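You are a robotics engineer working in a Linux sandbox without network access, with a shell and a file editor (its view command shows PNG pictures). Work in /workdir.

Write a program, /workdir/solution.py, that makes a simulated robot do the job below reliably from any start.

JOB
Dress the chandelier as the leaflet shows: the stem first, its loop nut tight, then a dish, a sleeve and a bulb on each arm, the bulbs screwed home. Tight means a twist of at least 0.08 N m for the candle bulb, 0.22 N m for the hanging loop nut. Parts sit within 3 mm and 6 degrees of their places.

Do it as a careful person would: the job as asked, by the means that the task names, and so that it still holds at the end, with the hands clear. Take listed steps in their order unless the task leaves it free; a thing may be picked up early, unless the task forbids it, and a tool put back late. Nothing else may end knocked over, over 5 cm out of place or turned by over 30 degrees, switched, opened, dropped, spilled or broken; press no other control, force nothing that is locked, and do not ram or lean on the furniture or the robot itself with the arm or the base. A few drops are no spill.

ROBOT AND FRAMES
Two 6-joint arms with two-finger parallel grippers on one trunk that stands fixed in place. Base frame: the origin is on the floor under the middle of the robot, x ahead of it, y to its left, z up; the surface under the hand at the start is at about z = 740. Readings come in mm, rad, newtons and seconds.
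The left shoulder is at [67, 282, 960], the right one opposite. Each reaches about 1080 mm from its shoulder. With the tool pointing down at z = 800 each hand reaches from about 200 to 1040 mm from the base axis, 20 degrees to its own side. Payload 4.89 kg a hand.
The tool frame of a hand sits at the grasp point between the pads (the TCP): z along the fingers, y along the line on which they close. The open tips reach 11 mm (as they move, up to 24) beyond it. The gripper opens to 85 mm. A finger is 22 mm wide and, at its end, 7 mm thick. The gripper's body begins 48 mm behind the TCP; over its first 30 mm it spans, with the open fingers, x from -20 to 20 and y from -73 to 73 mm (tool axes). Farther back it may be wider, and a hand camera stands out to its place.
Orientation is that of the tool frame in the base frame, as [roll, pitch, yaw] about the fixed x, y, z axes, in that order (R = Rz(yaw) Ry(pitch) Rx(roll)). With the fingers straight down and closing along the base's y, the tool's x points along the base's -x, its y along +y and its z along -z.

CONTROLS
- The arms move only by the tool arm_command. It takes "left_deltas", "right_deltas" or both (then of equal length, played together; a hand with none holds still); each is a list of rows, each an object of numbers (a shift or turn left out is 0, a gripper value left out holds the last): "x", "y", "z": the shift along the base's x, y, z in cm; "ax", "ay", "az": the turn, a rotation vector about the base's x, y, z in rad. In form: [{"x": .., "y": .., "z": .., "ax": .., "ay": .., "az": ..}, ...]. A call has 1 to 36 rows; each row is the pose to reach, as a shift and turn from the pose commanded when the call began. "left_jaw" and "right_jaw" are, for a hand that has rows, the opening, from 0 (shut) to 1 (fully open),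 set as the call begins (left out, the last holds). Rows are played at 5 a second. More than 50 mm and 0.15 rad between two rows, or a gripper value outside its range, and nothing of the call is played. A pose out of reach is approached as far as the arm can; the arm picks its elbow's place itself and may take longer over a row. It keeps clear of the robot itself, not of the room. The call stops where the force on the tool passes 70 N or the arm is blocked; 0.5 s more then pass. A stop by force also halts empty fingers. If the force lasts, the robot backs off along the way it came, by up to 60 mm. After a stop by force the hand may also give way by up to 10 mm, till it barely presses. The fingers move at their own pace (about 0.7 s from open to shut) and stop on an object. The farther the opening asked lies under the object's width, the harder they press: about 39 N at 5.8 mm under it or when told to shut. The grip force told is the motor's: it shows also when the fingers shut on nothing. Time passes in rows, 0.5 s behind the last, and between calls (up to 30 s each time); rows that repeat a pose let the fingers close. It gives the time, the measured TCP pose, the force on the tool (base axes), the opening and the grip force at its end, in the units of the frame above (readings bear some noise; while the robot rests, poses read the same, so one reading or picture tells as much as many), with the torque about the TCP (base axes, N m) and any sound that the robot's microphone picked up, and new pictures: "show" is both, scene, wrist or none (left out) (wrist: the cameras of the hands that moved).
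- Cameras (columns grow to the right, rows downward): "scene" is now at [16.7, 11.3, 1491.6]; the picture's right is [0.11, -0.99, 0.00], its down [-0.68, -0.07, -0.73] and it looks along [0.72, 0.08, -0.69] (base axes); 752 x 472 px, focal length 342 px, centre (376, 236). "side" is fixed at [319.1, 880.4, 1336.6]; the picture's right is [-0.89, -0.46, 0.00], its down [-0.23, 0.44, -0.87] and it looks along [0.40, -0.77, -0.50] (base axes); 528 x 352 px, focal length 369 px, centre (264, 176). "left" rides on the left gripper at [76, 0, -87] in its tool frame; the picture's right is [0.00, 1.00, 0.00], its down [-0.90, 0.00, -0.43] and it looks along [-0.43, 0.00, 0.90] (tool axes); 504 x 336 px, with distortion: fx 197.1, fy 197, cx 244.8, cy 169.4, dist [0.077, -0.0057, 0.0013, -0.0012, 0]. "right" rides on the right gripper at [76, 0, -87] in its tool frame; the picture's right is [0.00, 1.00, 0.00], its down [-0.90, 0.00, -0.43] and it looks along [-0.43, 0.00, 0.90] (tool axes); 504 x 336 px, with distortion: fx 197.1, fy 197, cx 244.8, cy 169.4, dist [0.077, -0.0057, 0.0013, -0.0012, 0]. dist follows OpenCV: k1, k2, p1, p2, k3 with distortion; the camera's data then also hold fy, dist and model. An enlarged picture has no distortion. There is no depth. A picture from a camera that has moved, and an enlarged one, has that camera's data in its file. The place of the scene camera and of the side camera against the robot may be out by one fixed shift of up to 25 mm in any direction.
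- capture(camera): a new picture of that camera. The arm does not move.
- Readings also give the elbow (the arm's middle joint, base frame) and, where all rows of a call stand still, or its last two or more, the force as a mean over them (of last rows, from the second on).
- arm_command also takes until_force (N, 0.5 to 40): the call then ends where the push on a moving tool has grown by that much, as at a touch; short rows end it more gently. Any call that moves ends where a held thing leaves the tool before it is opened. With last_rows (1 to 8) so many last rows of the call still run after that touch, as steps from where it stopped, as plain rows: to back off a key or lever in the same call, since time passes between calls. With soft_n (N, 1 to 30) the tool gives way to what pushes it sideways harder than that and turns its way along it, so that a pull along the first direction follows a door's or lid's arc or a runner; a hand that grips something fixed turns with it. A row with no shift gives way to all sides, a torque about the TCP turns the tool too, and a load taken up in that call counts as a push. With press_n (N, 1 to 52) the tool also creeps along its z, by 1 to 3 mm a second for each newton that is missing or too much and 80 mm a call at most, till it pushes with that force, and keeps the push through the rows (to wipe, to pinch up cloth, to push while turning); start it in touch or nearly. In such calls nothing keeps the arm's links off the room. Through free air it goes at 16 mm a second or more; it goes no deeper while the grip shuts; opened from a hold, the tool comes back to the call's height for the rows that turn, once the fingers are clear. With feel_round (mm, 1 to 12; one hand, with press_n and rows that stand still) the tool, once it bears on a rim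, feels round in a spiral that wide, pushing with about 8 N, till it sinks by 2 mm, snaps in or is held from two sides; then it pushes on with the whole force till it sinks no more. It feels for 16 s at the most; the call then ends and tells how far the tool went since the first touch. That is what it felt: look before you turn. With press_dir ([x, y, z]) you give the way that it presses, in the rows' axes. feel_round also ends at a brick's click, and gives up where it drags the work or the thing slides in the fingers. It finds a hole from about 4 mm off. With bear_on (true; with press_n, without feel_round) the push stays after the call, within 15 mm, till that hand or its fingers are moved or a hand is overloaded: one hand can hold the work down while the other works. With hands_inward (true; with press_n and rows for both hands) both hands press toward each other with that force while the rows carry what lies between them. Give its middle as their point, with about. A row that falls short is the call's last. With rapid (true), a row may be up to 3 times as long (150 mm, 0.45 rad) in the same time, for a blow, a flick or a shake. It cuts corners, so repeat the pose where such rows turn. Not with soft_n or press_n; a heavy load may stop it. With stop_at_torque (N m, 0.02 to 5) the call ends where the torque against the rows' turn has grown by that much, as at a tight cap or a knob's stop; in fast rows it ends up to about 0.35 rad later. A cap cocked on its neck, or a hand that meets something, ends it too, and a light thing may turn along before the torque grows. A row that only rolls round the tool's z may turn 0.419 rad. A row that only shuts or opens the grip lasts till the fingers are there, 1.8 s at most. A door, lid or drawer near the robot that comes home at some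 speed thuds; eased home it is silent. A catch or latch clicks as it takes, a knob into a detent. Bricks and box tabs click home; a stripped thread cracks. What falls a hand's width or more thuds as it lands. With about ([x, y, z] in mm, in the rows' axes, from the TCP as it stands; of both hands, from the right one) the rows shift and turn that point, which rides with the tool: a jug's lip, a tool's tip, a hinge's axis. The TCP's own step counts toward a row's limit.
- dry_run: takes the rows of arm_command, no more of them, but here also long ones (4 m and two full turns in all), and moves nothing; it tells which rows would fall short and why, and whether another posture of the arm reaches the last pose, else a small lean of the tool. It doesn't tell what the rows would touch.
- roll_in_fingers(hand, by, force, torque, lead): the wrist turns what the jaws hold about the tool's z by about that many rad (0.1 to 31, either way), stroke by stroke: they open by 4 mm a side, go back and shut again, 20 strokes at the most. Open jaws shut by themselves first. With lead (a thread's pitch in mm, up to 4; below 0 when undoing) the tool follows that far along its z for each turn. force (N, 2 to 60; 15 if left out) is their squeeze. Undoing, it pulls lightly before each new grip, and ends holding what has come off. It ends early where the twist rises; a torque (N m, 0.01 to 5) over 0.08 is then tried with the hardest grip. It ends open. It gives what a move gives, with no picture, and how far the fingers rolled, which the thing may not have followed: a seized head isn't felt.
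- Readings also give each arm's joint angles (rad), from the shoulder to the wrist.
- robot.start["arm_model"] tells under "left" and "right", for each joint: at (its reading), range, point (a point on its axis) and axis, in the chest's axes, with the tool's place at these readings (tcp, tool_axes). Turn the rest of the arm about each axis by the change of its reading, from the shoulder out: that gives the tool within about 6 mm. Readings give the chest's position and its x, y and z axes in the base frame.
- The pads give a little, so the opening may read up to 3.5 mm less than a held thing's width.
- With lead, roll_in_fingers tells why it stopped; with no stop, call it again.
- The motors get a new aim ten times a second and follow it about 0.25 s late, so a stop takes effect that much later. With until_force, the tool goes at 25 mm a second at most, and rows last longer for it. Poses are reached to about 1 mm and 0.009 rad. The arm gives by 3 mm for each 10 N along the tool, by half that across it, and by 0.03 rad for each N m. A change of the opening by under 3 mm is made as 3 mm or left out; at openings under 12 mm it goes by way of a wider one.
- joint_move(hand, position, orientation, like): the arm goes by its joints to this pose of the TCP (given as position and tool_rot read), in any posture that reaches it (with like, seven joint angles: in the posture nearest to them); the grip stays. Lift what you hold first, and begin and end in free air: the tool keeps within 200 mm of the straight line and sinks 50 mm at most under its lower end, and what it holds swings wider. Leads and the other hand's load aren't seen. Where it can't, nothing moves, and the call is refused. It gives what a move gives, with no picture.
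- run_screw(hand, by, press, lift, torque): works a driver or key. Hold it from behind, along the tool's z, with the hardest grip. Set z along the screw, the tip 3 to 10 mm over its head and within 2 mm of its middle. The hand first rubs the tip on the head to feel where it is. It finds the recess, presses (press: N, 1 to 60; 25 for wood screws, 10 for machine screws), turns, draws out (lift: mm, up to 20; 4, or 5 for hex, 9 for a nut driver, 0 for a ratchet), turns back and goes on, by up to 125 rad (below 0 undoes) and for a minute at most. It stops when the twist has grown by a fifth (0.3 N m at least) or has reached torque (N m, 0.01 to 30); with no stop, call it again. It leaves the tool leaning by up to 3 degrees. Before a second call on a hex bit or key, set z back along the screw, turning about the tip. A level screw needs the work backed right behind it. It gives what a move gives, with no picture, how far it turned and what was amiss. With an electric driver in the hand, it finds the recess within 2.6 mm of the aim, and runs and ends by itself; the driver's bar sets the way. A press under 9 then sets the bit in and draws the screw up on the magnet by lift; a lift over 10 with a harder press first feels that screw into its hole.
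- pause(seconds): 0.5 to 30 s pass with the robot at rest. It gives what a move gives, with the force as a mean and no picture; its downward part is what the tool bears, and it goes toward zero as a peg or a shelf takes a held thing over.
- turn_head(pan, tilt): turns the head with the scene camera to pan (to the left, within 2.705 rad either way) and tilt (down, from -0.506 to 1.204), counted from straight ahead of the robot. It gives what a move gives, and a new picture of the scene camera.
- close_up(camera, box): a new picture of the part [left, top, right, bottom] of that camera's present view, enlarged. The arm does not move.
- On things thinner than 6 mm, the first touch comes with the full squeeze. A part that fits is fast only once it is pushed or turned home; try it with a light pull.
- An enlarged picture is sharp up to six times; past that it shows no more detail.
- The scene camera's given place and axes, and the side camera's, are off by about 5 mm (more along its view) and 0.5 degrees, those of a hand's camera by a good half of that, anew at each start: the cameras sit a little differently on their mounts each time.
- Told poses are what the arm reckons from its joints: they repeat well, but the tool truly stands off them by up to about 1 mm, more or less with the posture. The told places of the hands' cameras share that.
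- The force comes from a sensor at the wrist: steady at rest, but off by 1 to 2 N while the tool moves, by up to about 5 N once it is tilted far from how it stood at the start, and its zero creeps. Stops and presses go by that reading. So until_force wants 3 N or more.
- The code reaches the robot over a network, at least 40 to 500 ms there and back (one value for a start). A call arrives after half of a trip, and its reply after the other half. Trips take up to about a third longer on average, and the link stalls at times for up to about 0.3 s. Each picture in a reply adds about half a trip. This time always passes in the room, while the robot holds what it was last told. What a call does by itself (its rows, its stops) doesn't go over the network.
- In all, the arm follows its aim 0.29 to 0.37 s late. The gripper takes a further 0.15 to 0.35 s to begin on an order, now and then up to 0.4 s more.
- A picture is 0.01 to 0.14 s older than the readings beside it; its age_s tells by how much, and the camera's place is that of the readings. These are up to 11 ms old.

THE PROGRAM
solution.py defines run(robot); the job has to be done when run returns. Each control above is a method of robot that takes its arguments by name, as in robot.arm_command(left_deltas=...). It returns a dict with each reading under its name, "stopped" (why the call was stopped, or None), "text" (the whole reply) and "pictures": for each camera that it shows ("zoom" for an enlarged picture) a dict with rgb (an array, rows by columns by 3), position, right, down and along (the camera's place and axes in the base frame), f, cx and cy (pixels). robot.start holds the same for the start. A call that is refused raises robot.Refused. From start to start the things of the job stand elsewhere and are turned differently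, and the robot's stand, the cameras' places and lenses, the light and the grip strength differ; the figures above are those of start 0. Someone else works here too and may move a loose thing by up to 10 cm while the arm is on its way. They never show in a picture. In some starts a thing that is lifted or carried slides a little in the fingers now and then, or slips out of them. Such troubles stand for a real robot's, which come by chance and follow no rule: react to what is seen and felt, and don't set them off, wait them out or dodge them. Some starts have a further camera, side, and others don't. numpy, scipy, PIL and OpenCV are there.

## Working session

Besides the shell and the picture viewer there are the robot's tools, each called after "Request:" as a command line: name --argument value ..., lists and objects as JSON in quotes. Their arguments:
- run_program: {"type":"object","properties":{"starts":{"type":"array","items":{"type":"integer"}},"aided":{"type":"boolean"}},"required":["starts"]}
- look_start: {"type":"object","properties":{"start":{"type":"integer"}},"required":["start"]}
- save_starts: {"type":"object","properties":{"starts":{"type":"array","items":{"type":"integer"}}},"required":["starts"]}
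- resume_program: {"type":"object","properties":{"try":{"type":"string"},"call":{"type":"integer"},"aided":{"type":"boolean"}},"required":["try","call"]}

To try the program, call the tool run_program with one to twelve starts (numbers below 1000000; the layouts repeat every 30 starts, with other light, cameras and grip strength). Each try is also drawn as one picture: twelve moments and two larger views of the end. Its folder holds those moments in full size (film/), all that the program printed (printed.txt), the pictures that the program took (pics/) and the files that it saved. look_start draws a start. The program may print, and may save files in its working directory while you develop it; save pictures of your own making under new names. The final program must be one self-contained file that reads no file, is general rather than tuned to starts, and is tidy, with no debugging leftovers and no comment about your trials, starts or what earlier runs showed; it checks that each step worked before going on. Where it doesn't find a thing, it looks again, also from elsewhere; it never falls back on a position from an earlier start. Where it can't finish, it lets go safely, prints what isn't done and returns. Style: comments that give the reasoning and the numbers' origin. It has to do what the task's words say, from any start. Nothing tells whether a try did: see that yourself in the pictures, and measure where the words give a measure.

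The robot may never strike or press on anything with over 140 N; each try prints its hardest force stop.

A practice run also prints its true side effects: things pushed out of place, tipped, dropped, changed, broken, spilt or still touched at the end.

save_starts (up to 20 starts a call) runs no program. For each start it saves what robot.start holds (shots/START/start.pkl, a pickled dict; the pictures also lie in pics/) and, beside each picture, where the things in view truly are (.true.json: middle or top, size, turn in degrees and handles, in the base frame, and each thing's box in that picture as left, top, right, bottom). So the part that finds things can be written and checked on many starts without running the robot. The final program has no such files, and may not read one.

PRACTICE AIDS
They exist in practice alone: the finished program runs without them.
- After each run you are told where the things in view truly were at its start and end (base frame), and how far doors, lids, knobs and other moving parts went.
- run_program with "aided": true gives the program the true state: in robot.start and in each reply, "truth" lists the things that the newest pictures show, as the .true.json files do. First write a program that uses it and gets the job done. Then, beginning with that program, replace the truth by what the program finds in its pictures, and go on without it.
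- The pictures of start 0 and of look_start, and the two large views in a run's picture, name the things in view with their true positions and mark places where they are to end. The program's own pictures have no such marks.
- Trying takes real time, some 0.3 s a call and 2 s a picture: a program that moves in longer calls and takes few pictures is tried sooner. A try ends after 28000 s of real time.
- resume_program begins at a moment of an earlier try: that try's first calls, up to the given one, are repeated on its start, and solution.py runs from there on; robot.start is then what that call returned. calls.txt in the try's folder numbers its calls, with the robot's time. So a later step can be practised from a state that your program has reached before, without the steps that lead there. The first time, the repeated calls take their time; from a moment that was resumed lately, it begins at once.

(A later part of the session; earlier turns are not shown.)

```bash
cd /workdir && cat src/a_model.py
```

```text
import itertools
from dataclasses import dataclass, field, replace

import cv2
import numpy as np
from scipy import ndimage, optimize
from scipy.spatial.transform import Rotation

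UP = np.array([0.0, 0.0, 1.0])
TABLE = 740.0  # the bench top, as the task gives it

# ---------------------------------------------------------------------------
# The things. Lengths are mm, measured in enlarged side views; angles are degrees.
# ---------------------------------------------------------------------------

# Everything is a turned shape: half its section as (radius, height over its foot), anticlockwise.
SECTIONS = {
    'collar': [(5.5, 0), (21.7, 0), (21.7, 9), (17, 13), (11, 15), (5.5, 15)],
    'vase': [(5.5, 0), (14, 0), (22, 7), (26.3, 18), (26.1, 25), (21, 35), (13, 44), (12.5, 50), (14.9, 55), (5.5, 55)],
    'bead': [(5.5, 0), (11, 0), (18, 6), (20.7, 14), (20.7, 21), (18, 29), (11, 35), (5.5, 35)],
    'crown': [(5.5, 0), (16, 0), (26.5, 5.5), (27.1, 15), (5.5, 15)],
    'nut': [(0, 0), (13.8, 0), (13.8, 17), (8, 25), (0, 25)],
    'dish': [(11, 0), (26, 0), (28.1, 3), (28.1, 16), (25.3, 16), (25.3, 4), (11, 3)],
    'sleeve': [(0, 0), (14, 0), (14, 60), (11, 60), (11, 2), (0, 2)],  # dark inside, so as good as closed
    'bulb': [(0, 0), (3.5, 0), (6.5, 4), (6.5, 16.5), (9, 16.5), (13.2, 26), (16, 35), (17, 50), (16.5, 60),
             (13, 75), (7, 88), (0, 94)],
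    'socket': [(0, 0), (10.1, 0), (10.1, 65.7), (7.4, 65.7), (7.4, 47.5), (0, 47.5)],
    'rod': [(0, 0), (5, 0), (5, 130.5), (4, 130.5), (4, 133), (0, 133)],
    'tip': [(0, 0), (5, 0), (5, 10.5), (4, 10.5), (4, 13), (0, 13)],  # the rod's thread, which no part covers
    'ball': [(0, 0), (20, 3), (31, 12), (35, 22), (31, 32), (20, 41), (0, 44)],
    'loop': [(12.6, -3.3), (16.4, 0), (12.6, 3.3), (9.2, 0)],
}
SECTIONS = {kind: np.array(points, float) for kind, points in SECTIONS.items()}
RADIUS = {kind: section[:, 0].max() for kind, section in SECTIONS.items()}
HEIGHT = {kind: section[:, 1].max() for kind, section in SECTIONS.items()}
LOOP_HEIGHT = 35.0  # the middle of the ring on the nut
COLOUR = {'collar': 'brass', 'vase': 'blue', 'bead': 'white', 'crown': 'brass', 'nut': 'brass', 'dish': 'blue',
          'sleeve': 'cream', 'bulb': 'white', 'socket': 'black', 'ball': 'brass'}
COLOURED_FROM = {'bulb': 24}  # a bulb's cap is metal
# Where the pads take each part: at its widest; a sleeve near its top, so that they stay over the dish.
GRIP_HEIGHT = {'collar': 6, 'vase': 22, 'bead': 17.5, 'crown': 10, 'nut': 9, 'dish': 10, 'sleeve': 52, 'bulb': 52}
# The frame, over the bench: five sockets on a circle round the rod.
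ARM_RADIUS, SOCKET_FOOT, ROD_FOOT, BALL_FOOT = 125.0, 78.6, 80.0, 36.0
SOCKET_TOP = SOCKET_FOOT + HEIGHT['socket']
# Sleeves and bulbs wait in racks; their feet are this far over the bench.
RACK_FOOT, RACK_TOP = {'sleeve': 8.0, 'bulb': 3.5}, {'sleeve': 8.0, 'bulb': 25.0}
# Parts that can topple, and the slopes at which their shapes let them lie; two of them have like ends.
SLOPES = {'vase': (0, -20), 'bead': (0,), 'nut': (0, -18), 'sleeve': (0,), 'bulb': (0, 12)}
LIKE_ENDS = ('bead', 'sleeve')


def heading(angle):
    a = np.radians(angle)
    return np.stack([np.cos(a), np.sin(a), 0 * a], -1)


def unit(v):
    return v / np.linalg.norm(v, axis=-1, keepdims=True)


@dataclass(eq=False)
class Thing:
    kind: str
    foot: np.ndarray  # the middle of its underside
    axis: np.ndarray = field(default_factory=UP.copy)
    loop: float = 0.0  # heading of the plane of the nut's ring
    score: float = 0.0

    def at(self, height):
        return self.foot + height * self.axis

    @property
    def middle(self):
        return self.at(HEIGHT[self.kind] / 2)

    @property
    def upright(self):
        return self.axis[2] > 0.9

    @property
    def lowest(self):
        return min(piece.foot[2] + (SECTIONS[piece.kind] @ [-np.hypot(*piece.axis[:2]), piece.axis[2]]).min()
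                   for piece in self.pieces())

    @property
    def bearing(self):
        return np.degrees(np.arctan2(self.axis[1], self.axis[0]))

    def flipped(self):
        return replace(self, foot=self.at(HEIGHT[self.kind]), axis=-self.axis)

    def turned(self, turn, pivot):
        return replace(self, foot=pivot + turn.apply(self.foot - pivot), axis=turn.apply(self.axis),
                       loop=self.loop + turn.as_rotvec(degrees=True)[2])

    def pieces(self):
        if self.kind != 'nut':
            return [self]
        return [self, Thing('loop', self.at(LOOP_HEIGHT), unit(np.cross(self.axis, heading(self.loop))))]

    def balls(self):
        """Spheres (x, y, z, radius) that fill the thing, for when it is carried."""
        radius, height = RADIUS[self.kind], HEIGHT[self.kind] + 25 * (self.kind == 'nut')
        if height > 2 * radius - 10:
            return np.array([[*self.at(h), radius] for h in np.linspace(radius - 3, height - radius + 3, 4)])
        rim = (radius - 6) * heading(np.arange(0, 360, 30.0))
        return np.c_[self.at(height / 2) + rim, np.full(len(rim), height / 2)]

    def posts(self):
        """Upright cylinders (x, y, radius, bottom, top) that enclose the thing."""
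        x, y, z = self.foot
        if not self.upright:
            return [(*b[:2], b[3], b[2] - b[3], b[2] + b[3]) for b in self.balls()]
        slabs = {'bulb': [(17, 68), (14, 82), (9, 94)], 'vase': [(27, 35), (21, 44), (14.5, 55)],
                 'nut': [(16, 51)]}.get(self.kind, [(RADIUS[self.kind], HEIGHT[self.kind])])
        return [(x, y, radius, z, z + top) for radius, top in slabs]


def resting(kind, place, fallen):
    """The ways in which a part may stand at a place and, once one has fallen, those in which it may lie there."""
    things = [Thing(kind, np.r_[place[:2], TABLE + RACK_FOOT.get(kind, 0)], loop=loop)
              for loop in np.arange(0, 180 if kind == 'nut' else 1, 30.0)]
    if fallen and kind in SLOPES:
        if kind == 'sleeve':
            things.append(Thing(kind, np.r_[place[:2], TABLE]))
        angles = np.arange(0, 180 if kind in LIKE_ENDS else 360, 20.0)
        for floor, slope, angle in itertools.product({0, RACK_TOP.get(kind, 0)}, SLOPES[kind], angles):
            axis = unit(heading(angle) + np.tan(np.radians(slope)) * UP)
            thing = Thing(kind, np.r_[place[:2], 0] - HEIGHT[kind] / 2 * axis, axis, angle + 90)
            things.append(replace(thing, foot=thing.foot + (TABLE + floor - thing.lowest) * UP))
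    return things


def slab(points, margin, top):
    """Cylinders along the rim of a board that reaches by the margin beyond these points."""
    middle, size, angle = cv2.minAreaRect(np.array([point[:2] for point in points], 'f4'))
    corners = cv2.boxPoints((middle, tuple(np.array(size) + 2 * (margin - 10)), angle))
    rim = [np.linspace(a, b, int(np.linalg.norm(b - a) / 15) + 1, endpoint=False)
           for a, b in zip(corners, np.roll(corners, 1, 0))]
    return [(x, y, 11, TABLE, top) for x, y in np.concatenate(rim)]


@dataclass
class Frame:
    base: np.ndarray  # where the rod's axis meets the bench
    yaw: float

    def rod(self):
        return Thing('rod', self.base + ROD_FOOT * UP)

    def socket(self, arm):
        return Thing('socket', self.base + ARM_RADIUS * heading(self.yaw + 72.0 * arm) + SOCKET_FOOT * UP)

    def posts(self):
        """The frame without its rod and sockets: the ball on its stand, and each arm's tube and cup."""
        x, y, z = self.base
        posts = [(x, y, 35, z, z + ROD_FOOT)]
        tube = [(45, 6, 43, 60), (60, 7, 45, 62), (75, 8, 35, 58), (90, 8, 20, 45), (105, 8, 18, 32),
                (117, 7, 22, 45), (125, 6, 30, 64), (125, 11, 62, 70), (125, 17, 69, SOCKET_FOOT)]
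        for arm in range(5):
            for out, radius, bottom, top in tube:
                posts.append((*(self.base + out * heading(self.yaw + 72.0 * arm))[:2], radius, z + bottom, z + top))
        return posts

    def surroundings(self):
        """The bench (set low, since the fingers work just over it), the frame's 120 mm plate and the leaflet's slope."""
        x, y, z = self.base
        corners = self.base + 50 * np.sqrt(2) * heading(self.yaw + np.arange(45, 360, 90.0))
        posts = [(x, y, 2000, z - 50, z - 12), *slab(corners, 10, z + 12)]
        # The leaflet may stand close behind the far arm, and leans back by 25 degrees or more.
        return posts + [(x + ARM_RADIUS + 25 + 0.47 * h + 1500, y, 1500, z + h, z + h + 30) for h in range(0, 330, 30)]


# ---------------------------------------------------------------------------
# The hand. A pose is (x, y, z, azimuth, tilt): the jaws close along a level line, the camera is on
# the side that the azimuth names, and the fingers lean that way by the tilt.
# ---------------------------------------------------------------------------

CAMERA = np.array([76.0, 0.0, -87.0])  # in the tool's frame
CAMERA_AXES = np.array([[0, 1, 0], [-0.9, 0, -0.43], [-0.43, 0, 0.9]])
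PAD_HALF_WIDTH, PAD_LENGTH, FULL_OPENING = 11.0, 37.5, 85.0


def tool_axes(pose):
    pose = np.asarray(pose, float)
    h, t = heading(pose[..., 3]), np.radians(pose[..., 4:5])
    x, z = h * np.cos(t) + UP * np.sin(t), h * np.sin(t) - UP * np.cos(t)
    return np.stack([x, np.cross(z, x), z], -1)


def shifted(pose, up=0.0, ahead=0.0):
    return np.r_[pose[:3] + up * UP + ahead * heading(pose[3]), pose[3:]]


def fingertip(opening):
    """How far the tips reach beyond the TCP: the fingers swing forward as they close."""
    return float(np.interp(opening, [0, 30, 44, 56, 70, 85], [24, 23.5, 22.5, 20.5, 17, 11]))


def hand_balls(opening):
    """Spheres (x, y, z, radius) in the tool's frame that fill the gripper, from enlarged pictures of it."""
    tip, half = fingertip(opening), opening / 2
    side = [(x, half + 4, tip - back, 4) for x in (-7, 0, 7) for back in (4.5, 12, 20, 28, 35)]
    side += [(0, half + 7, tip - back, 7) for back in (18, 30)]
    for s in np.linspace(0, 1, 4):
        side += [(x, half + 6 + s * (7 - half), tip - 44 - s * (36 + tip), 8) for x in (-12, 12)]
        side += [(x, half + 23 + s * (37 - half), tip - 48 - s * (30 + tip), 8) for x in (-7, 7)]
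    side += [(-10, 12, -58, 10), (10, 12, -58, 10), (0, 24, -78, 20), (-42, 10, -92, 17), (-42, 10, -108, 17)]
    middle = [(81, 0, -98, 19), (52, 0, -110, 10)] + [(0, 0, -back, 39) for back in range(125, 243, 29)]
    middle += [(*(30 * heading(a))[:2], -106, 9) for a in range(0, 360, 45)]
    return np.array(side + [(x, -y, z, r) for x, y, z, r in side] + middle, float)


def grip_pose(thing, azimuth, tilt):
    """The pose in which the middle of the pads lies on the part, with their corners just off what it rests on."""
    sin, cos = abs(np.sin(np.radians(tilt))), np.cos(np.radians(tilt))
    tip, point = fingertip(2 * RADIUS[thing.kind]), thing.at(GRIP_HEIGHT[thing.kind])
    depth = max(0, thing.lowest + tip * cos + PAD_HALF_WIDTH * sin + 1 - point[2])
    nearest = (depth * sin - PAD_HALF_WIDTH) / cos
    farthest = min((depth * sin + PAD_HALF_WIDTH) / cos, (tip - depth * cos) / max(sin, 1e-6))
    return shifted(np.r_[point, azimuth, tilt], depth, -np.sign(tilt) * (nearest + farthest) / 2)


def azimuth_of(axes):
    return np.degrees(np.arctan2(axes[0, 1], -axes[1, 1]))


def load_of(thing, position, axes):
    """A held thing in the tool's frame."""
    return Thing(thing.kind, (thing.foot - position) @ axes, thing.axis @ axes, thing.loop - azimuth_of(axes))


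def carrying(load, foot, azimuths):
    """For each azimuth, the pose in which the held thing stands upright with its foot there."""
    poses = np.zeros((np.size(azimuths), 5))
    poses[:, 3], poses[:, 4] = azimuths, np.degrees(np.arctan2(load.axis[0], -load.axis[2]))
    poses[:, :3] = foot - tool_axes(poses) @ load.foot
    return poses


def carried(load, position, axes):
    return Thing(load.kind, position + axes @ load.foot, axes @ load.axis, load.loop + azimuth_of(axes))


def gaps(balls, posts):
    """The least distance from each set of spheres (sets, n, 4) to any upright cylinder."""
    low, high = balls[..., :3].min((0, 1)) - 110, balls[..., :3].max((0, 1)) + 110
    posts = posts[(posts[:, :2] + posts[:, 2:3] > low[:2]).all(1) & (posts[:, :2] - posts[:, 2:3] < high[:2]).all(1)]
    if not len(posts):
        return np.full(len(balls), 60.0)
    x, y, z, radius = (balls[..., i, None].astype('f4') for i in range(4))
    px, py, pr, bottom, top = posts.T.astype('f4')
    out, over = np.sqrt((x - px) ** 2 + (y - py) ** 2) - pr, np.maximum(bottom - z, z - top)
    distance = np.sqrt(np.maximum(out, 0) ** 2 + np.maximum(over, 0) ** 2) + np.minimum(np.maximum(out, over), 0)
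    return (distance - radius).min((1, 2))


def between(way, step=15.0, turn=8.0):
    """Poses along straight lines through the given ones."""
    poses = [way[0]]
    for a, b in zip(way, way[1:]):
        count = int(max(np.linalg.norm((b - a)[:3]) / step, np.abs(b - a)[3:].max() / turn)) + 1
        poses += list(np.linspace(a, b, count + 1)[1:])
    return np.array(poses)


class Trouble(Exception):
    """A step did not work; the caller looks again and tries anew."""


class Hand:
    MAX_ROWS = 36

    def __init__(self, robot, name):
        self.robot, self.name = robot, name
        self.side = 1 if name == 'left' else -1
        self.reading = robot.start
        self.load = None  # what it holds, in the tool's frame
        self.mount = np.zeros(6)  # how its camera sits off the told place
        self.aim = self.position, self.axes  # rows count from the pose last commanded, which no reading tells
        self.azimuths = -self.side * np.arange(-30, 356, 5.0)  # from ahead, by way of inward, once round
        model = robot.start['arm_model'][name]
        chest = np.array(robot.start['chest axes']).T
        point = np.array(model['point']) @ chest.T + robot.start['chest position']
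        axis = np.array(model['axis']) @ chest.T
        tcp = chest @ model['tcp'] + robot.start['chest position']
        self.shoulder = point[0]
        self.arm_length = sum(np.linalg.norm(np.cross(point[j] - point[i], axis[1])) for i, j in ((1, 3), (3, 4)))
        self.wrist_aside = (point[6] - point[0]) @ axis[1]
        self.wrist_step = (point[6] - point[4]) @ axis[5] * np.sign((point[6] - point[4]) @ axis[5])
        self.tool_length = abs((tcp - point[5]) @ axis[6])

    # -- readings

    def read(self, what):
        return np.array(self.reading[f'{self.name}_{what}'], float)

    @property
    def position(self):
        return self.read('position')

    @property
    def axes(self):
        return Rotation.from_euler('xyz', self.read('tool_rot')).as_matrix()

    @property
    def opening(self):
        return float(self.read('gripper_width'))

    @property
    def pose(self):
        """The aim. Its azimuth is counted on from the arm's own heading, so as never to pass the last joint's end."""
        position, axes = self.aim
        azimuth = azimuth_of(axes)
        pose = np.r_[position, azimuth, np.degrees(np.arctan2(axes[:, 2] @ heading(azimuth), -axes[2, 2]))]
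        plane = self.wrist(pose)[0]
        pose[3] = plane - self.side * ((self.side * (plane - azimuth)) % 360)
        return pose

    def held(self):
        return carried(self.load, self.position, self.axes)

    def has_load(self):
        """The pads give, so the opening reads up to 3.5 mm under the part's width; some parts have corners."""
        return -5 < self.opening - 2 * RADIUS[self.load.kind] < 4.5

    def holds(self, thing):
        self.load = load_of(thing, self.position, self.axes)

    def twist(self):
        """The torque against a clockwise turn about the upright through the TCP, with the sensor's bias."""
        return self.read('ft_torque')[2]

    def look(self, point, zoom):
        """An enlarged picture round the point."""
        picture = self.robot.close_up(camera=self.name, box=self.box(point, zoom))['pictures']['zoom']
        return View(picture, self.position, self.axes, self.opening, self.mount)

    def box(self, point, zoom):
        lens = self.robot.start['pictures'][self.name]
        right, down, along = CAMERA_AXES @ ((point - self.position) @ self.axes - CAMERA)
        whole = np.array(lens['rgb'].shape[1::-1])
        size = whole / zoom
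        corner = [lens['cx'], lens['cy']] + lens['f'] * np.array([right, down]) / along - size / 2
        corner = np.clip(corner, 0, whole - size)
        return [int(edge) for edge in (*corner, *(corner + size))]

    # -- what the arm can do

    def wrist(self, poses):
        """Heading of the arm's plane, that plane's normal, the wrist's middle and the axis of the fifth joint."""
        along = tool_axes(poses)[..., 2]
        middle = poses[..., :3] - self.tool_length * along
        x, y = middle[..., 0] - self.shoulder[0], middle[..., 1] - self.shoulder[1]
        plane = np.degrees(np.arctan2(y, x) - np.arcsin(self.wrist_aside / np.hypot(x, y)))
        normal = heading(plane + 90)
        return plane, normal, middle, unit(np.cross(along, normal))

    def reaches(self, poses, spare=6.0):
        """Whether the elbow stays bent and the last joint stays off its ends (they are 5 degrees off the plane)."""
        plane, normal, middle, fifth = self.wrist(poses)
        span = np.linalg.norm(np.cross(middle - self.wrist_step * fifth - self.shoulder, normal), axis=-1)
        turned = self.side * (plane - poses[..., 3])
        roll = np.degrees(np.arccos(np.clip((tool_axes(poses)[..., 0] * fifth).sum(-1), -1, 1)))
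        return (span < self.arm_length - spare) & (turned > 0) & (turned < 360) & (roll > min(14, 5 + 3 * spare))

    def clearance(self, poses, posts, opening, load=None):
        """For each pose, the least gap between these cylinders and the hand, the wrist and a carried thing."""
        balls = hand_balls(opening)
        if load:
            filling = Thing(load.kind, np.zeros(3)).balls()
            upright = Rotation.align_vectors([load.axis], [UP])[0]
            balls = np.r_[balls, np.c_[load.foot + upright.apply(filling[:, :3]), filling[:, 3]]]
        centres = poses[:, None, :3] + np.einsum('pij,bj->pbi', tool_axes(poses), balls[:, :3])
        _, normal, middle, fifth = self.wrist(poses)
        # The wrist's housings are about 84 mm thick and hang low behind a leaning hand.
        wrist = np.stack([middle - out * fifth + aside * self.side * normal for out, aside in
                          ((-20, 0), (50, 0), (122, 0), (100, 45), (100, 90), (100, 130))], 1)
        radii = np.r_[balls[:, 3], np.full(wrist.shape[1], 43.0)]
        centres = np.concatenate([centres, wrist], 1)
        return gaps(np.dstack([centres, np.tile(radii, (len(poses), 1))]), posts)

    def room(self, ways, posts, opening, load=None, spare=6.0):
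        """For each way (ways, poses, 5), the least gap along it; far below zero where the arm cannot follow it."""
        room = np.full(len(ways), -99.0)
        able = self.reaches(ways, spare).all(1)
        if able.any():
            room[able] = self.clearance(ways[able].reshape(-1, 5), posts, opening, load).reshape(able.sum(), -1).min(1)
        return room

    # -- moving

    def play(self, poses, opening=None, **options):
        """Run through the poses, one a row. Returns why the robot stopped, or None."""
        if opening is not None:
            options[f'{self.name}_jaw'] = float(np.clip(opening / FULL_OPENING, 0, 1))
        for first in range(0, len(poses), self.MAX_ROWS):
            part = np.array(poses[first:first + self.MAX_ROWS])
            turns = Rotation.from_matrix(tool_axes(part) @ self.aim[1].T).as_rotvec()
            steps = np.c_[(part[:, :3] - self.aim[0]) / 10, turns]
            options[f'{self.name}_deltas'] = [dict(zip(('x', 'y', 'z', 'ax', 'ay', 'az'), row)) for row in steps.tolist()]
            try:
                self.reading = self.robot.arm_command(**options)
            except self.robot.Refused as refusal:
                raise Trouble(f'the robot refused a move: {refusal}') from refusal
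            if self.reading['stopped'] or 'press_n' in options:
                self.aim = self.position, self.axes
            else:
                # The arm rests up to a millimetre off its aim; only an offset that lasts is one of the aim itself.
                # While the jaws clamp something fixed, it is that which holds the hand off.
                position, axes = part[-1, :3], tool_axes(part[-1])
                free = self.load is not None or self.read('grip_force') < 5
                share = free * (0.25 if np.linalg.norm(self.position - position) < 2 else 0.8)
                turn = Rotation.from_matrix(self.axes @ axes.T).as_rotvec()
                self.aim = position + share * (self.position - position), Rotation.from_rotvec(share * turn).as_matrix() @ axes
            if self.reading['stopped']:
                break
        return self.reading['stopped']

    def move(self, *way, step=40.0, turn=7.5, wait=0, settle=1, **options):
        """Straight lines through the poses, begun and ended with half steps so that the corners stay sharp."""
        here = self.pose
        poses = [here] * wait
        for goal in way:
            change = goal - here
            angle = np.hypot(*change[3:])
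            length = max(np.linalg.norm(change[:3]) / step, angle / turn)
            if length > 1:
                weights = np.r_[0.5, np.ones(int(np.ceil(length - 1))), 0.5]
                poses += [here + share * change for share in np.cumsum(weights) / weights.sum()]
            elif length > 0.01:
                poses.append(goal)
            here = goal
        return self.play(poses + [here] * max(settle, not poses), **options)

    def route(self, goal, posts, opening, margin=20.0):
        """The shortest clear way up, across (perhaps by a detour) and down."""
        start = self.pose
        ends = self.clearance(np.array([start, goal]), posts, opening, self.load)
        options = []
        for rise, aside, back in itertools.product(range(0, 241, 30), (0, -70, 70, -140, 140), (0, 50)):
            height = max(start[2], goal[2]) + rise
            first, last = shifted(start, height - start[2]), shifted(goal, height - goal[2])
            for pose, end in ((first, start), (last, goal)):
                if pose[2] > end[2] + 1:  # at full stretch the hand can rise only if it also draws in
                    pose[:2] -= back * unit(pose[:2] - self.shoulder[:2])
            via = (first + last) / 2
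            via[:2] += aside * unit(np.cross(UP, (last - first)[:3] + 1e-3))[:2]
            # Far out, a leaning hand cannot turn round; near the shoulder it can.
            near = [np.r_[600, self.side * (300 + aside), height, -self.side * np.clip(-self.side * end[3], 20, 310), 10]
                    for end in (start, goal)]
            for middle in ([via] * (aside != 0), near):
                way = [start, first, *middle, last, goal]
                options.append((sum(np.linalg.norm((b - a)[:3]) for a, b in zip(way, way[1:])) + back, way))
        best = None
        for _, way in sorted(options, key=lambda option: option[0]):
            poses = between(way, 20.0, 12.0)
            if not self.reaches(poses[1:], spare=2.0).all():
                continue
            # The ends may be tight; the room asked for grows with the distance from them.
            wanted = np.minimum.reduce([np.full(len(poses), margin)] + [
                gap - 2 + 0.08 * np.linalg.norm(poses[:, :3] - end[:3], axis=1) for gap, end in zip(ends, (start, goal))])
            short = (wanted - self.clearance(poses, posts, opening, self.load)).max()
            if short <= 0:
                return way[1:]
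            if best is None or short < best[0]:
                best = short, way[1:]
        if best is None or best[0] > 8:
            raise Trouble(f'no clear way for the {self.name} hand')
        return best[1]
```

```bash
cd /workdir && cat src/b_vision.py src/c_bench.py
```

```text
# ---------------------------------------------------------------------------
# Seeing. A thing is found by the colours on either side of its outline and measured by its edges.
# ---------------------------------------------------------------------------

def section_map(section, scale=5):
    """The section as a bitmap, a little shrunk so that a ray may graze the surface."""
    bitmap = np.zeros((scale * 200, scale * 40), np.uint8)
    cv2.fillPoly(bitmap, [np.round(scale * (section + [0, 10])).astype(np.int32)], 1)
    return cv2.erode(bitmap, np.ones((3, 3), np.uint8)) > 0


SECTION_MAPS = {kind: section_map(section) for kind, section in SECTIONS.items()}


def inside(thing, points):
    found = False
    for piece in thing.pieces():
        relative = points - piece.foot
        height = relative @ piece.axis
        radius = np.sqrt(np.maximum((relative ** 2).sum(-1) - height ** 2, 0))
        rows, columns = np.clip(5 * height + 50.5, 0, 999), np.clip(5 * radius + 0.5, 0, 199)
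        found = found | SECTION_MAPS[piece.kind][rows.astype(int), columns.astype(int)]
    return found


def outline(thing, eye, count=48):
    """Points on the visible edges, their normals across the line of sight, and the mm of silhouette that each stands for."""
    points, tangents, outward, lengths = [], [], [], []
    for piece in thing.pieces():
        section = SECTIONS[piece.kind]
        side = np.roll(section, -1, 0) - section
        normal = unit(np.c_[side[:, 1], -side[:, 0]])
        eye_height = (eye - piece.foot) @ piece.axis
        toward = eye - piece.at(eye_height) + 1e-6
        eye_radius = np.linalg.norm(toward)
        axes = np.array([toward / eye_radius, np.cross(piece.axis, toward / eye_radius), piece.axis])

        def turned(flat, angle):
            return np.c_[flat[:, 0] * np.cos(angle), flat[:, 0] * np.sin(angle), flat[:, 1]] @ axes

        # A circle of the shape shows where one of its two faces turns away, or where they meet sharply.
        angles = (np.arange(count) + 0.5) * 2 * np.pi / count
        bias = (normal * ([0, eye_height] - section)).sum(1)
        facing = np.outer(normal[:, 0] * eye_radius, np.cos(angles)) + bias[:, None] > 0
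        before, earlier = np.roll(facing, 1, 0), np.roll(normal, 1, 0)
        sharp = (normal * earlier).sum(1) < 0.3
        corner, step = np.nonzero(((facing != before) | (facing & sharp[:, None])) & (section[:, :1] > 0))
        points.append(piece.foot + turned(section[corner], angles[step]))
        tangents.append(np.cross(piece.axis, turned(section[corner], angles[step])))
        outward.append(turned((normal + earlier)[corner], angles[step]))
        lengths.append(section[corner, 0] * 2 * np.pi / count)
        # A face shows along the two lines on which it turns away.
        for face in np.nonzero((np.abs(bias) < np.abs(normal[:, 0]) * eye_radius) & (section[:, 0] + side[:, 0] > 0))[0]:
            shares = np.arange(1.5, np.linalg.norm(side[face]), 3.0)[:, None] / np.linalg.norm(side[face])
            for angle in np.arccos(-bias[face] / (normal[face, 0] * eye_radius)) * np.array([-1, 1]):
                points.append(piece.foot + turned(section[face] + shares * side[face], angle))
                tangents.append(turned(side[face] + 0 * shares, angle))
                outward.append(turned(normal[face] + 0 * shares, angle))
                lengths.append(np.full(len(shares), 3.0))
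    points, tangents, outward, lengths = map(np.concatenate, (points, tangents, outward, lengths))
    sight = unit(eye - points)
    normals = unit(np.cross(tangents, sight))
    normals *= np.where((normals * outward).sum(1) < 0, -1, 1)[:, None]
    along = np.arange(1.0, 1.2 * max(HEIGHT[thing.kind], 50), 1.0)[:, None, None]
    seen = ~inside(thing, points + along * sight).any(0)
    points, normals, sight = points[seen], normals[seen], sight[seen]
    free = ~inside(thing, points + normals + np.r_[-along[::2], along[::2]] * sight).any(0)
    return points, normals, lengths[seen] * free


def ramp(value, low, high):
    return np.clip((value - low) / (high - low), 0, 1)


def grid(reach, step):
    ticks = step * np.arange(-round(reach / step), round(reach / step) + 1)
    return np.stack(np.meshgrid(ticks, ticks, [0.0]), -1)[:, :, 0]


class View:
    """One enlarged picture of a hand's camera (those have no distortion)."""

    def __init__(self, picture, tool_position, tool_axes, opening, mount):
        self.focal, self.centre = picture['f'], np.array([picture['cx'], picture['cy']]) - 0.5
        self.told = np.array(picture['position']), np.array([picture[way] for way in ('right', 'down', 'along')])
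        self.tool_axes = tool_axes
        self.correct(mount)
        rgb = cv2.GaussianBlur(picture['rgb'].astype('f4'), (0, 0), 0.9)
        red, green, blue = cv2.split(rgb)
        self.tones = np.dstack([green, 2.5 * (green - blue), 2.5 * (red - green)])
        # Ratios of the channels do not change with shade, and against the bench's own they lose the colour cast.
        logs = np.log(np.dstack([green + 6, (green + 6) / (blue + 6), (red + 6) / (green + 6)]))
        wooden = (np.abs(logs[..., 1] - 0.32) < 0.17) & (logs[..., 2] > 0.06) & (green > 50)
        light, yellow, warm = cv2.split(logs - np.median(logs[wooden | ~wooden.any()], 0))
        lit = ramp(light, -1.1, -0.7)
        self.colours = {
            'brass': ramp(yellow, 0.12, 0.3),
            'blue': ramp(yellow, -0.36, -0.46),
            'white': ramp(yellow + warm, -0.15, -0.28) * ramp(yellow, -0.48, -0.38) * lit,
            'cream': ramp(warm, 0.01, -0.09) * ramp(np.abs(yellow), 0.25, 0.18) * lit,
            'black': (1 - lit) * ramp(np.abs(yellow + 0.2), 0.45, 0.3)}
        self.colours['wood'] = 1 - np.maximum.reduce(list(self.colours.values()))
        self.clear = np.ones(green.shape, 'f4')
        balls = hand_balls(opening)
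        self.hide(np.c_[tool_position + balls[:, :3] @ tool_axes.T, balls[:, 3] + 1][balls[:, 0] < 40])

    def correct(self, mount):
        """The camera sits off its told place by mount: a shift and a turn in the tool's axes."""
        self.eye = self.told[0] + self.tool_axes @ mount[:3]
        self.axes = Rotation.from_rotvec(self.tool_axes @ mount[3:]).apply(self.told[1])

    def depth(self, points):
        return np.maximum((points - self.eye) @ self.axes[2], 1.0)

    def project(self, points):
        return self.centre + self.focal * ((points - self.eye) @ self.axes[:2].T) / self.depth(points)[..., None]

    def sample(self, image, points):
        """The image's values where these points (rows, columns, 3) are seen; 0 outside of it."""
        return cv2.remap(image, self.project(points).astype('f4'), None, cv2.INTER_LINEAR)

    def hide(self, balls):
        depth = self.depth(balls[:, :3])
        for (u, v), size in zip(self.project(balls[:, :3])[depth > 30], (self.focal * balls[:, 3] / depth)[depth > 30]):
            cv2.circle(self.clear, (round(u), round(v)), round(size), 0, -1)

    def match(self, thing, shifts=np.zeros((1, 3))):
        """For the thing moved by each shift: how well its colour ends at its outline (0 to 1), and the share in view."""
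        points, normals, lengths = outline(thing, self.eye, 32)
        lengths *= (points - thing.foot) @ thing.axis >= COLOURED_FROM.get(thing.kind, -1)
        used = lengths > 0
        if not used.any():
            return np.zeros((2, len(shifts)))
        points, probe, weights = points[used] + shifts[:, None], 1.8 * normals[used], lengths[used] / lengths.sum()
        colour, seen = self.colours[COLOUR[thing.kind]], weights * self.sample(self.clear, points + probe)
        within, beyond = self.sample(colour, points - probe), self.sample(colour, points + probe)
        ground = 0.7 + 0.3 * self.sample(self.colours['wood'], points + probe)
        good = (seen * ramp(within - beyond, 0.05, 0.6) * ground).sum(1)
        if thing.kind == 'bulb':  # from above only its hole tells a bead from a bulb
            good *= 0.5 + 0.5 * self.sample(colour, thing.at(np.arange(35, 85, 6)[:, None]) + shifts[:, None]).min(1)
        return good / np.maximum(seen.sum(1), 0.6), seen.sum(1)

    def edges(self, thing, reach):
        """For each point of the outline, how far outward the picture's nearest clear edge lies, and its weight."""
        points, normals, _ = outline(thing, self.eye)
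        pixel = np.median(self.depth(points)) / self.focal
        offsets = np.arange(-round(2 * reach / pixel) - 4, round(2 * reach / pixel) + 5) * pixel / 2
        lines = points[:, None] + offsets[:, None] * normals[:, None]
        tones = self.sample(self.tones, lines)
        slope = np.linalg.norm(tones[:, 4:] - tones[:, :-4], axis=2) / (tones[..., 0].mean(1, keepdims=True) + 25)
        offsets = offsets[2:-2]
        peaks = slope * (slope == ndimage.maximum_filter1d(slope, 3, 1))
        peaks[:, [0, -1]] = 0
        best = np.clip((np.sqrt(peaks) / (1 + (offsets / reach) ** 2)).argmax(1), 1, len(offsets) - 2)
        left, peak, right = (slope[np.arange(len(best)), best + i] for i in (-1, 0, 1))
        offset = offsets[best] + np.clip((right - left) / (2 * peak - left - right + 1e-6), -1, 1) * pixel / 4
        within = self.sample(np.ones_like(self.clear), lines[:, [0, -1]]).min(1) > 0.99
        return points, normals, offset, ramp(peak, 0.04, 0.2) * within * (peak >= np.maximum(left, right))

    def contrast(self, thing, probe, shifts=np.zeros((1, 3))):
        """For the thing moved by each shift, how much the picture changes across its edges."""
        points, normals, _ = outline(thing, self.eye, 32)
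        within, beyond = (self.sample(self.tones, points + shifts[:, None] + way * probe * normals) for way in (-1, 1))
        change = np.linalg.norm(within - beyond, axis=2) / (within[..., 0] + beyond[..., 0] + 50)
        return np.sqrt(np.minimum(change, 0.3)).mean(1)

    def fit(self, thing, reach=3.0, lift=0.0, lean=0.0, between=None):
        """Move the thing onto its edges, by up to reach, though hardly along the line of jaws that it is between.

        It may also rise by about lift (mm), lean by about lean (degrees) and turn about the upright.
        """
        pixel = self.depth(thing.at(HEIGHT[thing.kind])) / self.focal
        # Rims that lie within one another would trap a plain descent, so the whole reach is tried first.
        fine = max(0.5, pixel)
        shifts = grid(reach, fine).reshape(-1, 3)
        if between is not None:
            shifts = shifts[np.abs(shifts @ between) < 2]
        thing = replace(thing, foot=thing.foot + shifts[self.contrast(thing, fine, shifts).argmax()])
        if thing.kind == 'nut' and thing.upright:  # so is every heading of the ring
            thing = max((replace(thing, loop=thing.loop + turn) for turn in range(-90, 90, 5)),
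                        key=lambda turned: self.contrast(turned, 2 * fine)[0])
        slack = np.array([50, 50, lift + 1e-3, *np.radians([lean + 1e-3, lean + 1e-3, 8])])
        moved = np.zeros(6)
        first = max(1.2 + lean / 5, 2 * pixel) if thing.upright else max(4.0, 3 * pixel)
        for reach in np.geomspace(first, max(0.7, 1.5 * pixel), 5):
            points, normals, offset, weight = self.edges(thing, reach)
            pivot = thing.at(GRIP_HEIGHT.get(thing.kind, 0))
            rows = np.c_[normals, np.cross(points - pivot, normals)]
            step = np.zeros(6)
            for _ in range(4):
                agree = weight / (1 + ((offset - rows @ step) / (0.4 * reach)) ** 2) ** 2
                step = np.linalg.solve(rows.T * agree @ rows + np.diag(slack ** -2.0),
                                       rows.T @ (agree * offset) - moved / slack ** 2)
            moved += step
            thing = thing.turned(Rotation.from_rotvec(step[3:]), pivot)
            thing.foot += step[:3]
        thing.score = float(np.mean(weight * (np.abs(offset - rows @ step) < 0.7 * reach)))
        return thing

    def search(self, thing, reach, step):
        """The likely places for the thing within reach of where it is, at the same height, best first."""
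        shifts = grid(reach, step)
        # Only where its colour fills a good part of its width is the outline worth trying; a sleeve may show only its rim.
        core, (span, share) = thing.at(HEIGHT[thing.kind] * 0.6), (2.6, 0.08) if thing.kind == 'sleeve' else (1.4, 0.3)
        width = int(span * RADIUS[thing.kind] * self.focal / (self.eye[2] - core[2])) + 1
        likely = self.sample(cv2.blur(self.colours[COLOUR[thing.kind]] * self.clear, (width, width)), core + shifts) > share
        scores = np.zeros(likely.shape)
        cells = np.round(shifts[..., :2] / 30) @ [1000, 1]
        for cell in np.unique(cells[likely]):
            here = likely & (cells == cell)
            middle = shifts[here].mean(0)
            scores[here] = self.match(replace(thing, foot=thing.foot + middle), shifts[here] - middle)[0]
        peaks = (scores == ndimage.maximum_filter(scores, round(20 / step))) & (scores > 0.3)
        found = []
        for shift in shifts[peaks]:
            fitted = self.fit(replace(thing, foot=thing.foot + shift), step, lift=1.0)
            fitted.score = self.match(fitted)[0][0] * (0.5 + 0.5 * fitted.score)
            found.append(fitted)
        return sorted(found, key=lambda thing: -thing.score)


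# ---------------------------------------------------------------------------
# What is known of the bench, and the looks that keep it up to date.
# ---------------------------------------------------------------------------

PARTS = {'collar': 1, 'vase': 1, 'bead': 1, 'crown': 1, 'nut': 1, 'dish': 5, 'sleeve': 5, 'bulb': 5}
# Where a hand (here the left one) looks from. At the first it is also out of the other's way.
LOOKOUTS = [(640, 400, 1060, -10, 30), (680, 170, 1080, -25, 30), (800, 420, 1040, -20, 40), (600, 300, 1000, -75, 35),
            (640, 520, 1060, -15, 40)]


class Bench:
    def __init__(self, robot):
        self.hands = [Hand(robot, 'left'), Hand(robot, 'right')]
        self.frame = None
        self.loose, self.fitted, self.racks = [], [], {}
        self.places = []  # where parts stood at first, which makes them safe places to set one down
        self.fallen = set()  # the kinds of which one may be lying

    def posts(self, but=None, near=None, coloured=False):
        """Cylinders round all that is known, or only round what could be taken for a loose part."""
        if not self.frame:
            return np.zeros((0, 5))
        things = [self.frame.rod(), *map(self.frame.socket, range(5)), *self.fitted]
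        if not coloured:
            things += [thing for thing in self.loose if not but or np.linalg.norm(thing.middle - but.middle) > 12]
        posts = self.frame.posts() + [post for thing in things for post in thing.posts()]
        if not coloured:
            posts += self.frame.surroundings()
            posts += [post for kind, seats in self.racks.items() for post in slab(seats, 25, TABLE + RACK_TOP[kind])]
        posts = np.array(posts)
        return posts if near is None else posts[np.linalg.norm(posts[:, :2] - near[:2], axis=1) > 3]

    def lookout(self, hand, number=0):
        return np.array(LOOKOUTS[number], float) * [1, hand.side, 1, hand.side, 1]

    def go(self, hand, goal, opening=None, **options):
        """Move through free air; the other hand first goes to wait on its own side."""
        other = self.hands[hand is self.hands[0]]
        if np.linalg.norm(other.pose - self.lookout(other)) > 10:
            other.move(*other.route(self.lookout(other), self.posts(), other.opening))
        way = hand.route(goal, self.posts(), max(hand.opening, opening or 0))
        stopped = hand.move(*way, opening=opening, **options)
        if not stopped and 4 < np.linalg.norm(hand.position - goal[:3]) < 40:
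            log('SHORT', goal, hand.position)
            stopped = hand.move(goal, step=15)
        if stopped or np.linalg.norm(hand.position - goal[:3]) > 4:
            log('SHORT', goal, way, hand.position, hand.read('joint angles'))
            raise Trouble(f'the {hand.name} hand did not get to its place: {stopped}')

    def survey(self, hand, number):
        self.go(hand, self.lookout(hand, number), FULL_OPENING)
        return hand.look(shifted(hand.pose, TABLE - hand.pose[2], 150)[:3], 1.4)

    def find_frame(self):
        """Look from one place after another till the ball shows with sockets round it."""
        views = []
        for number, hand in itertools.product(range(len(LOOKOUTS)), self.hands):
            views.append(self.survey(hand, number))
            if len(views) < 3:
                continue
            best = 1.5, None  # three sockets' worth
            for view in views[-3:]:
                for ball in view.search(Thing('ball', np.r_[view.eye[:2], TABLE + BALL_FOOT]), 500, 4.0)[:3]:
                    for yaw in np.arange(-36, 36, 1.5):
                        frame = Frame(np.r_[ball.foot[:2], TABLE], yaw)
                        score = sum(view.match(frame.socket(arm))[0][0] for arm in range(5))
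                        best = max(best, (score, frame), key=lambda option: option[0])
            if best[1]:
                self.frame = best[1]
                return views
        raise Trouble('the chandelier frame was not found')

    def calibrate(self, views):
        """Sockets seen from several sides give the frame's place and how each camera sits on its hand."""
        def misses(values):
            frame, mounts = Frame(np.r_[values[:2], TABLE], values[2]), values[3:].reshape(2, 6)
            # A camera sits a few mm and a third of a degree off; a sighting is good to about half a millimetre.
            errors = list((mounts / [4, 4, 6, 0.005, 0.005, 0.005]).ravel())
            for index, view, arm, pixel in sightings:
                view.correct(mounts[index])
                top = frame.socket(arm).at(HEIGHT['socket'])
                errors += list((view.project(top) - pixel) * view.depth(top) / view.focal / 0.5)
            return errors

        values = np.r_[self.frame.base[:2], self.frame.yaw, np.zeros(12)]
        for reach in (10, 2):
            sightings = []
            for (index, view), arm in itertools.product(views, range(5)):
                socket = view.fit(self.frame.socket(arm), reach)
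                if socket.score > 0.5 and view.match(socket)[1][0] > 0.7:
                    sightings.append((index, view, arm, view.project(socket.at(HEIGHT['socket']))))
            if min(sum(sighting[0] == index for sighting in sightings) for index in (0, 1)) < 6:
                raise Trouble('too few sockets were seen to measure the frame')
            result = optimize.least_squares(misses, values, x_scale='jac', loss='soft_l1')
            values = result.x
            self.frame = Frame(np.r_[values[:2], TABLE], values[2])
        for hand, mount in zip(self.hands, values[3:].reshape(2, 6)):
            hand.mount = mount
        log('calib', self.frame.base, self.frame.yaw, [hand.mount * [1, 1, 1, 57, 57, 57] for hand in self.hands], len(sightings), 'rms', np.std(result.fun[12:]) * .5)

    def circle_frame(self):
        views = []
        for (index, hand), azimuth in itertools.product(enumerate(self.hands), (36, 68, 100)):
            self.go(hand, shifted(np.r_[self.frame.rod().at(HEIGHT['rod']), -hand.side * azimuth, 35], 55, -70), FULL_OPENING)
            views.append((index, hand.look(self.frame.rod().foot, 1.33)))
        return views

    def measure(self):
        views = self.find_frame()
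        self.calibrate(self.circle_frame())
        for view, hand in zip(views, itertools.cycle(self.hands)):
            view.correct(hand.mount)
            self.note(view, view.eye, 500)
        self.places = [thing.foot.copy() for thing in self.loose if thing.kind not in RACK_FOOT]
        log('parts', self.loose)

    def unseen(self, kind):
        return PARTS[kind] - sum(thing.kind == kind for thing in self.loose + self.fitted)

    def sightings(self, view, middle, reach):
        """The parts that this view shows within reach of a point; of several readings of one patch, the best."""
        view.hide(np.array([(x, y, z, radius + 2) for x, y, radius, bottom, top in self.posts(coloured=True)
                            for z in np.linspace(bottom, top, int((top - bottom) / 8) + 1)]))
        kinds = [kind for kind, count in PARTS.items() if count > sum(thing.kind == kind for thing in self.fitted)]
        readings = [thing for kind in kinds for guess in resting(kind, middle, kind in self.fallen)
                    for thing in view.search(guess, reach, 3.0)]
        for thing in readings:
            thing.score *= 1.0 if thing.upright else 0.9  # of so many ways to lie, one may fit by chance
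        found = []
        for thing in sorted(readings, key=lambda thing: -thing.score):
            sight = unit(thing.middle - view.eye)
            if thing.score > 0.4 and all(np.linalg.norm(np.cross(other.middle - thing.middle, sight))
                                         > max(RADIUS[thing.kind], RADIUS[other.kind]) for other in found):
                found.append(thing)
        return found

    def note(self, view, middle, reach):
        """Bring the list of loose parts up to date with this view. Returns those that it has shown anew."""
        found = self.sightings(view, middle, reach)
        for thing in self.loose:
            if np.abs(thing.middle - middle)[:2].max() < reach - 10:
                score, seen = np.ravel(view.match(thing))
                # What this view shows well is judged by it alone.
                thing.score *= 1.0 if seen < 0.85 else 0.5 * (score > 0.15)
        known, self.loose = self.loose + found, []
        for thing in sorted(known, key=lambda thing: -thing.score):
            apart = all(np.linalg.norm((thing.middle - other.middle)[:2]) > 0.8 * (RADIUS[thing.kind] + RADIUS[other.kind])
                        for other in self.loose)
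            if thing.score > 0 and self.unseen(thing.kind) and apart:
                self.loose.append(thing)
        for kind, foot in RACK_FOOT.items():
            seats = [thing.foot for thing in self.loose
                     if thing.kind == kind and thing.upright and thing.foot[2] > TABLE + foot - 3]
            if len(seats) >= max(3, len(self.racks.get(kind, ()))) and kind not in self.fallen:
                self.racks[kind] = seats
        return [thing for thing in found if thing in self.loose]

    def inspect(self, place):
        """Look down on a place from as close as is safe."""
        hands = sorted(self.hands, key=lambda hand: -hand.side * (place - self.frame.base)[1])
        for hand, height, back, azimuth in itertools.product(hands, (190, 250, 310), (10, 80, 150), (20, 60, -15)):
            pose = shifted(np.r_[place[:2], TABLE + height, -hand.side * azimuth, 35], 0, -back)
            if hand.room(pose[None, None], self.posts(), FULL_OPENING, spare=20)[0] > 25:
                self.go(hand, pose, FULL_OPENING)
                view = hand.look(np.r_[place[:2], TABLE], 1.1)
                found = self.note(view, place, 220)
                log('inspect', view.number, found)
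                return

    def seek(self, kind, place=None):
        """Look for a part that is not where it was, first round that place and then over the whole bench."""
        self.fallen.add(kind)
        if place is not None:
            self.inspect(place)
        for number, hand in itertools.product(range(len(LOOKOUTS)), self.hands):
            if not self.unseen(kind):
                break
            view = self.survey(hand, number)
            found = self.note(view, view.eye, 500)
            log('seek', view.number, [thing for thing in found if thing.kind == kind])
```

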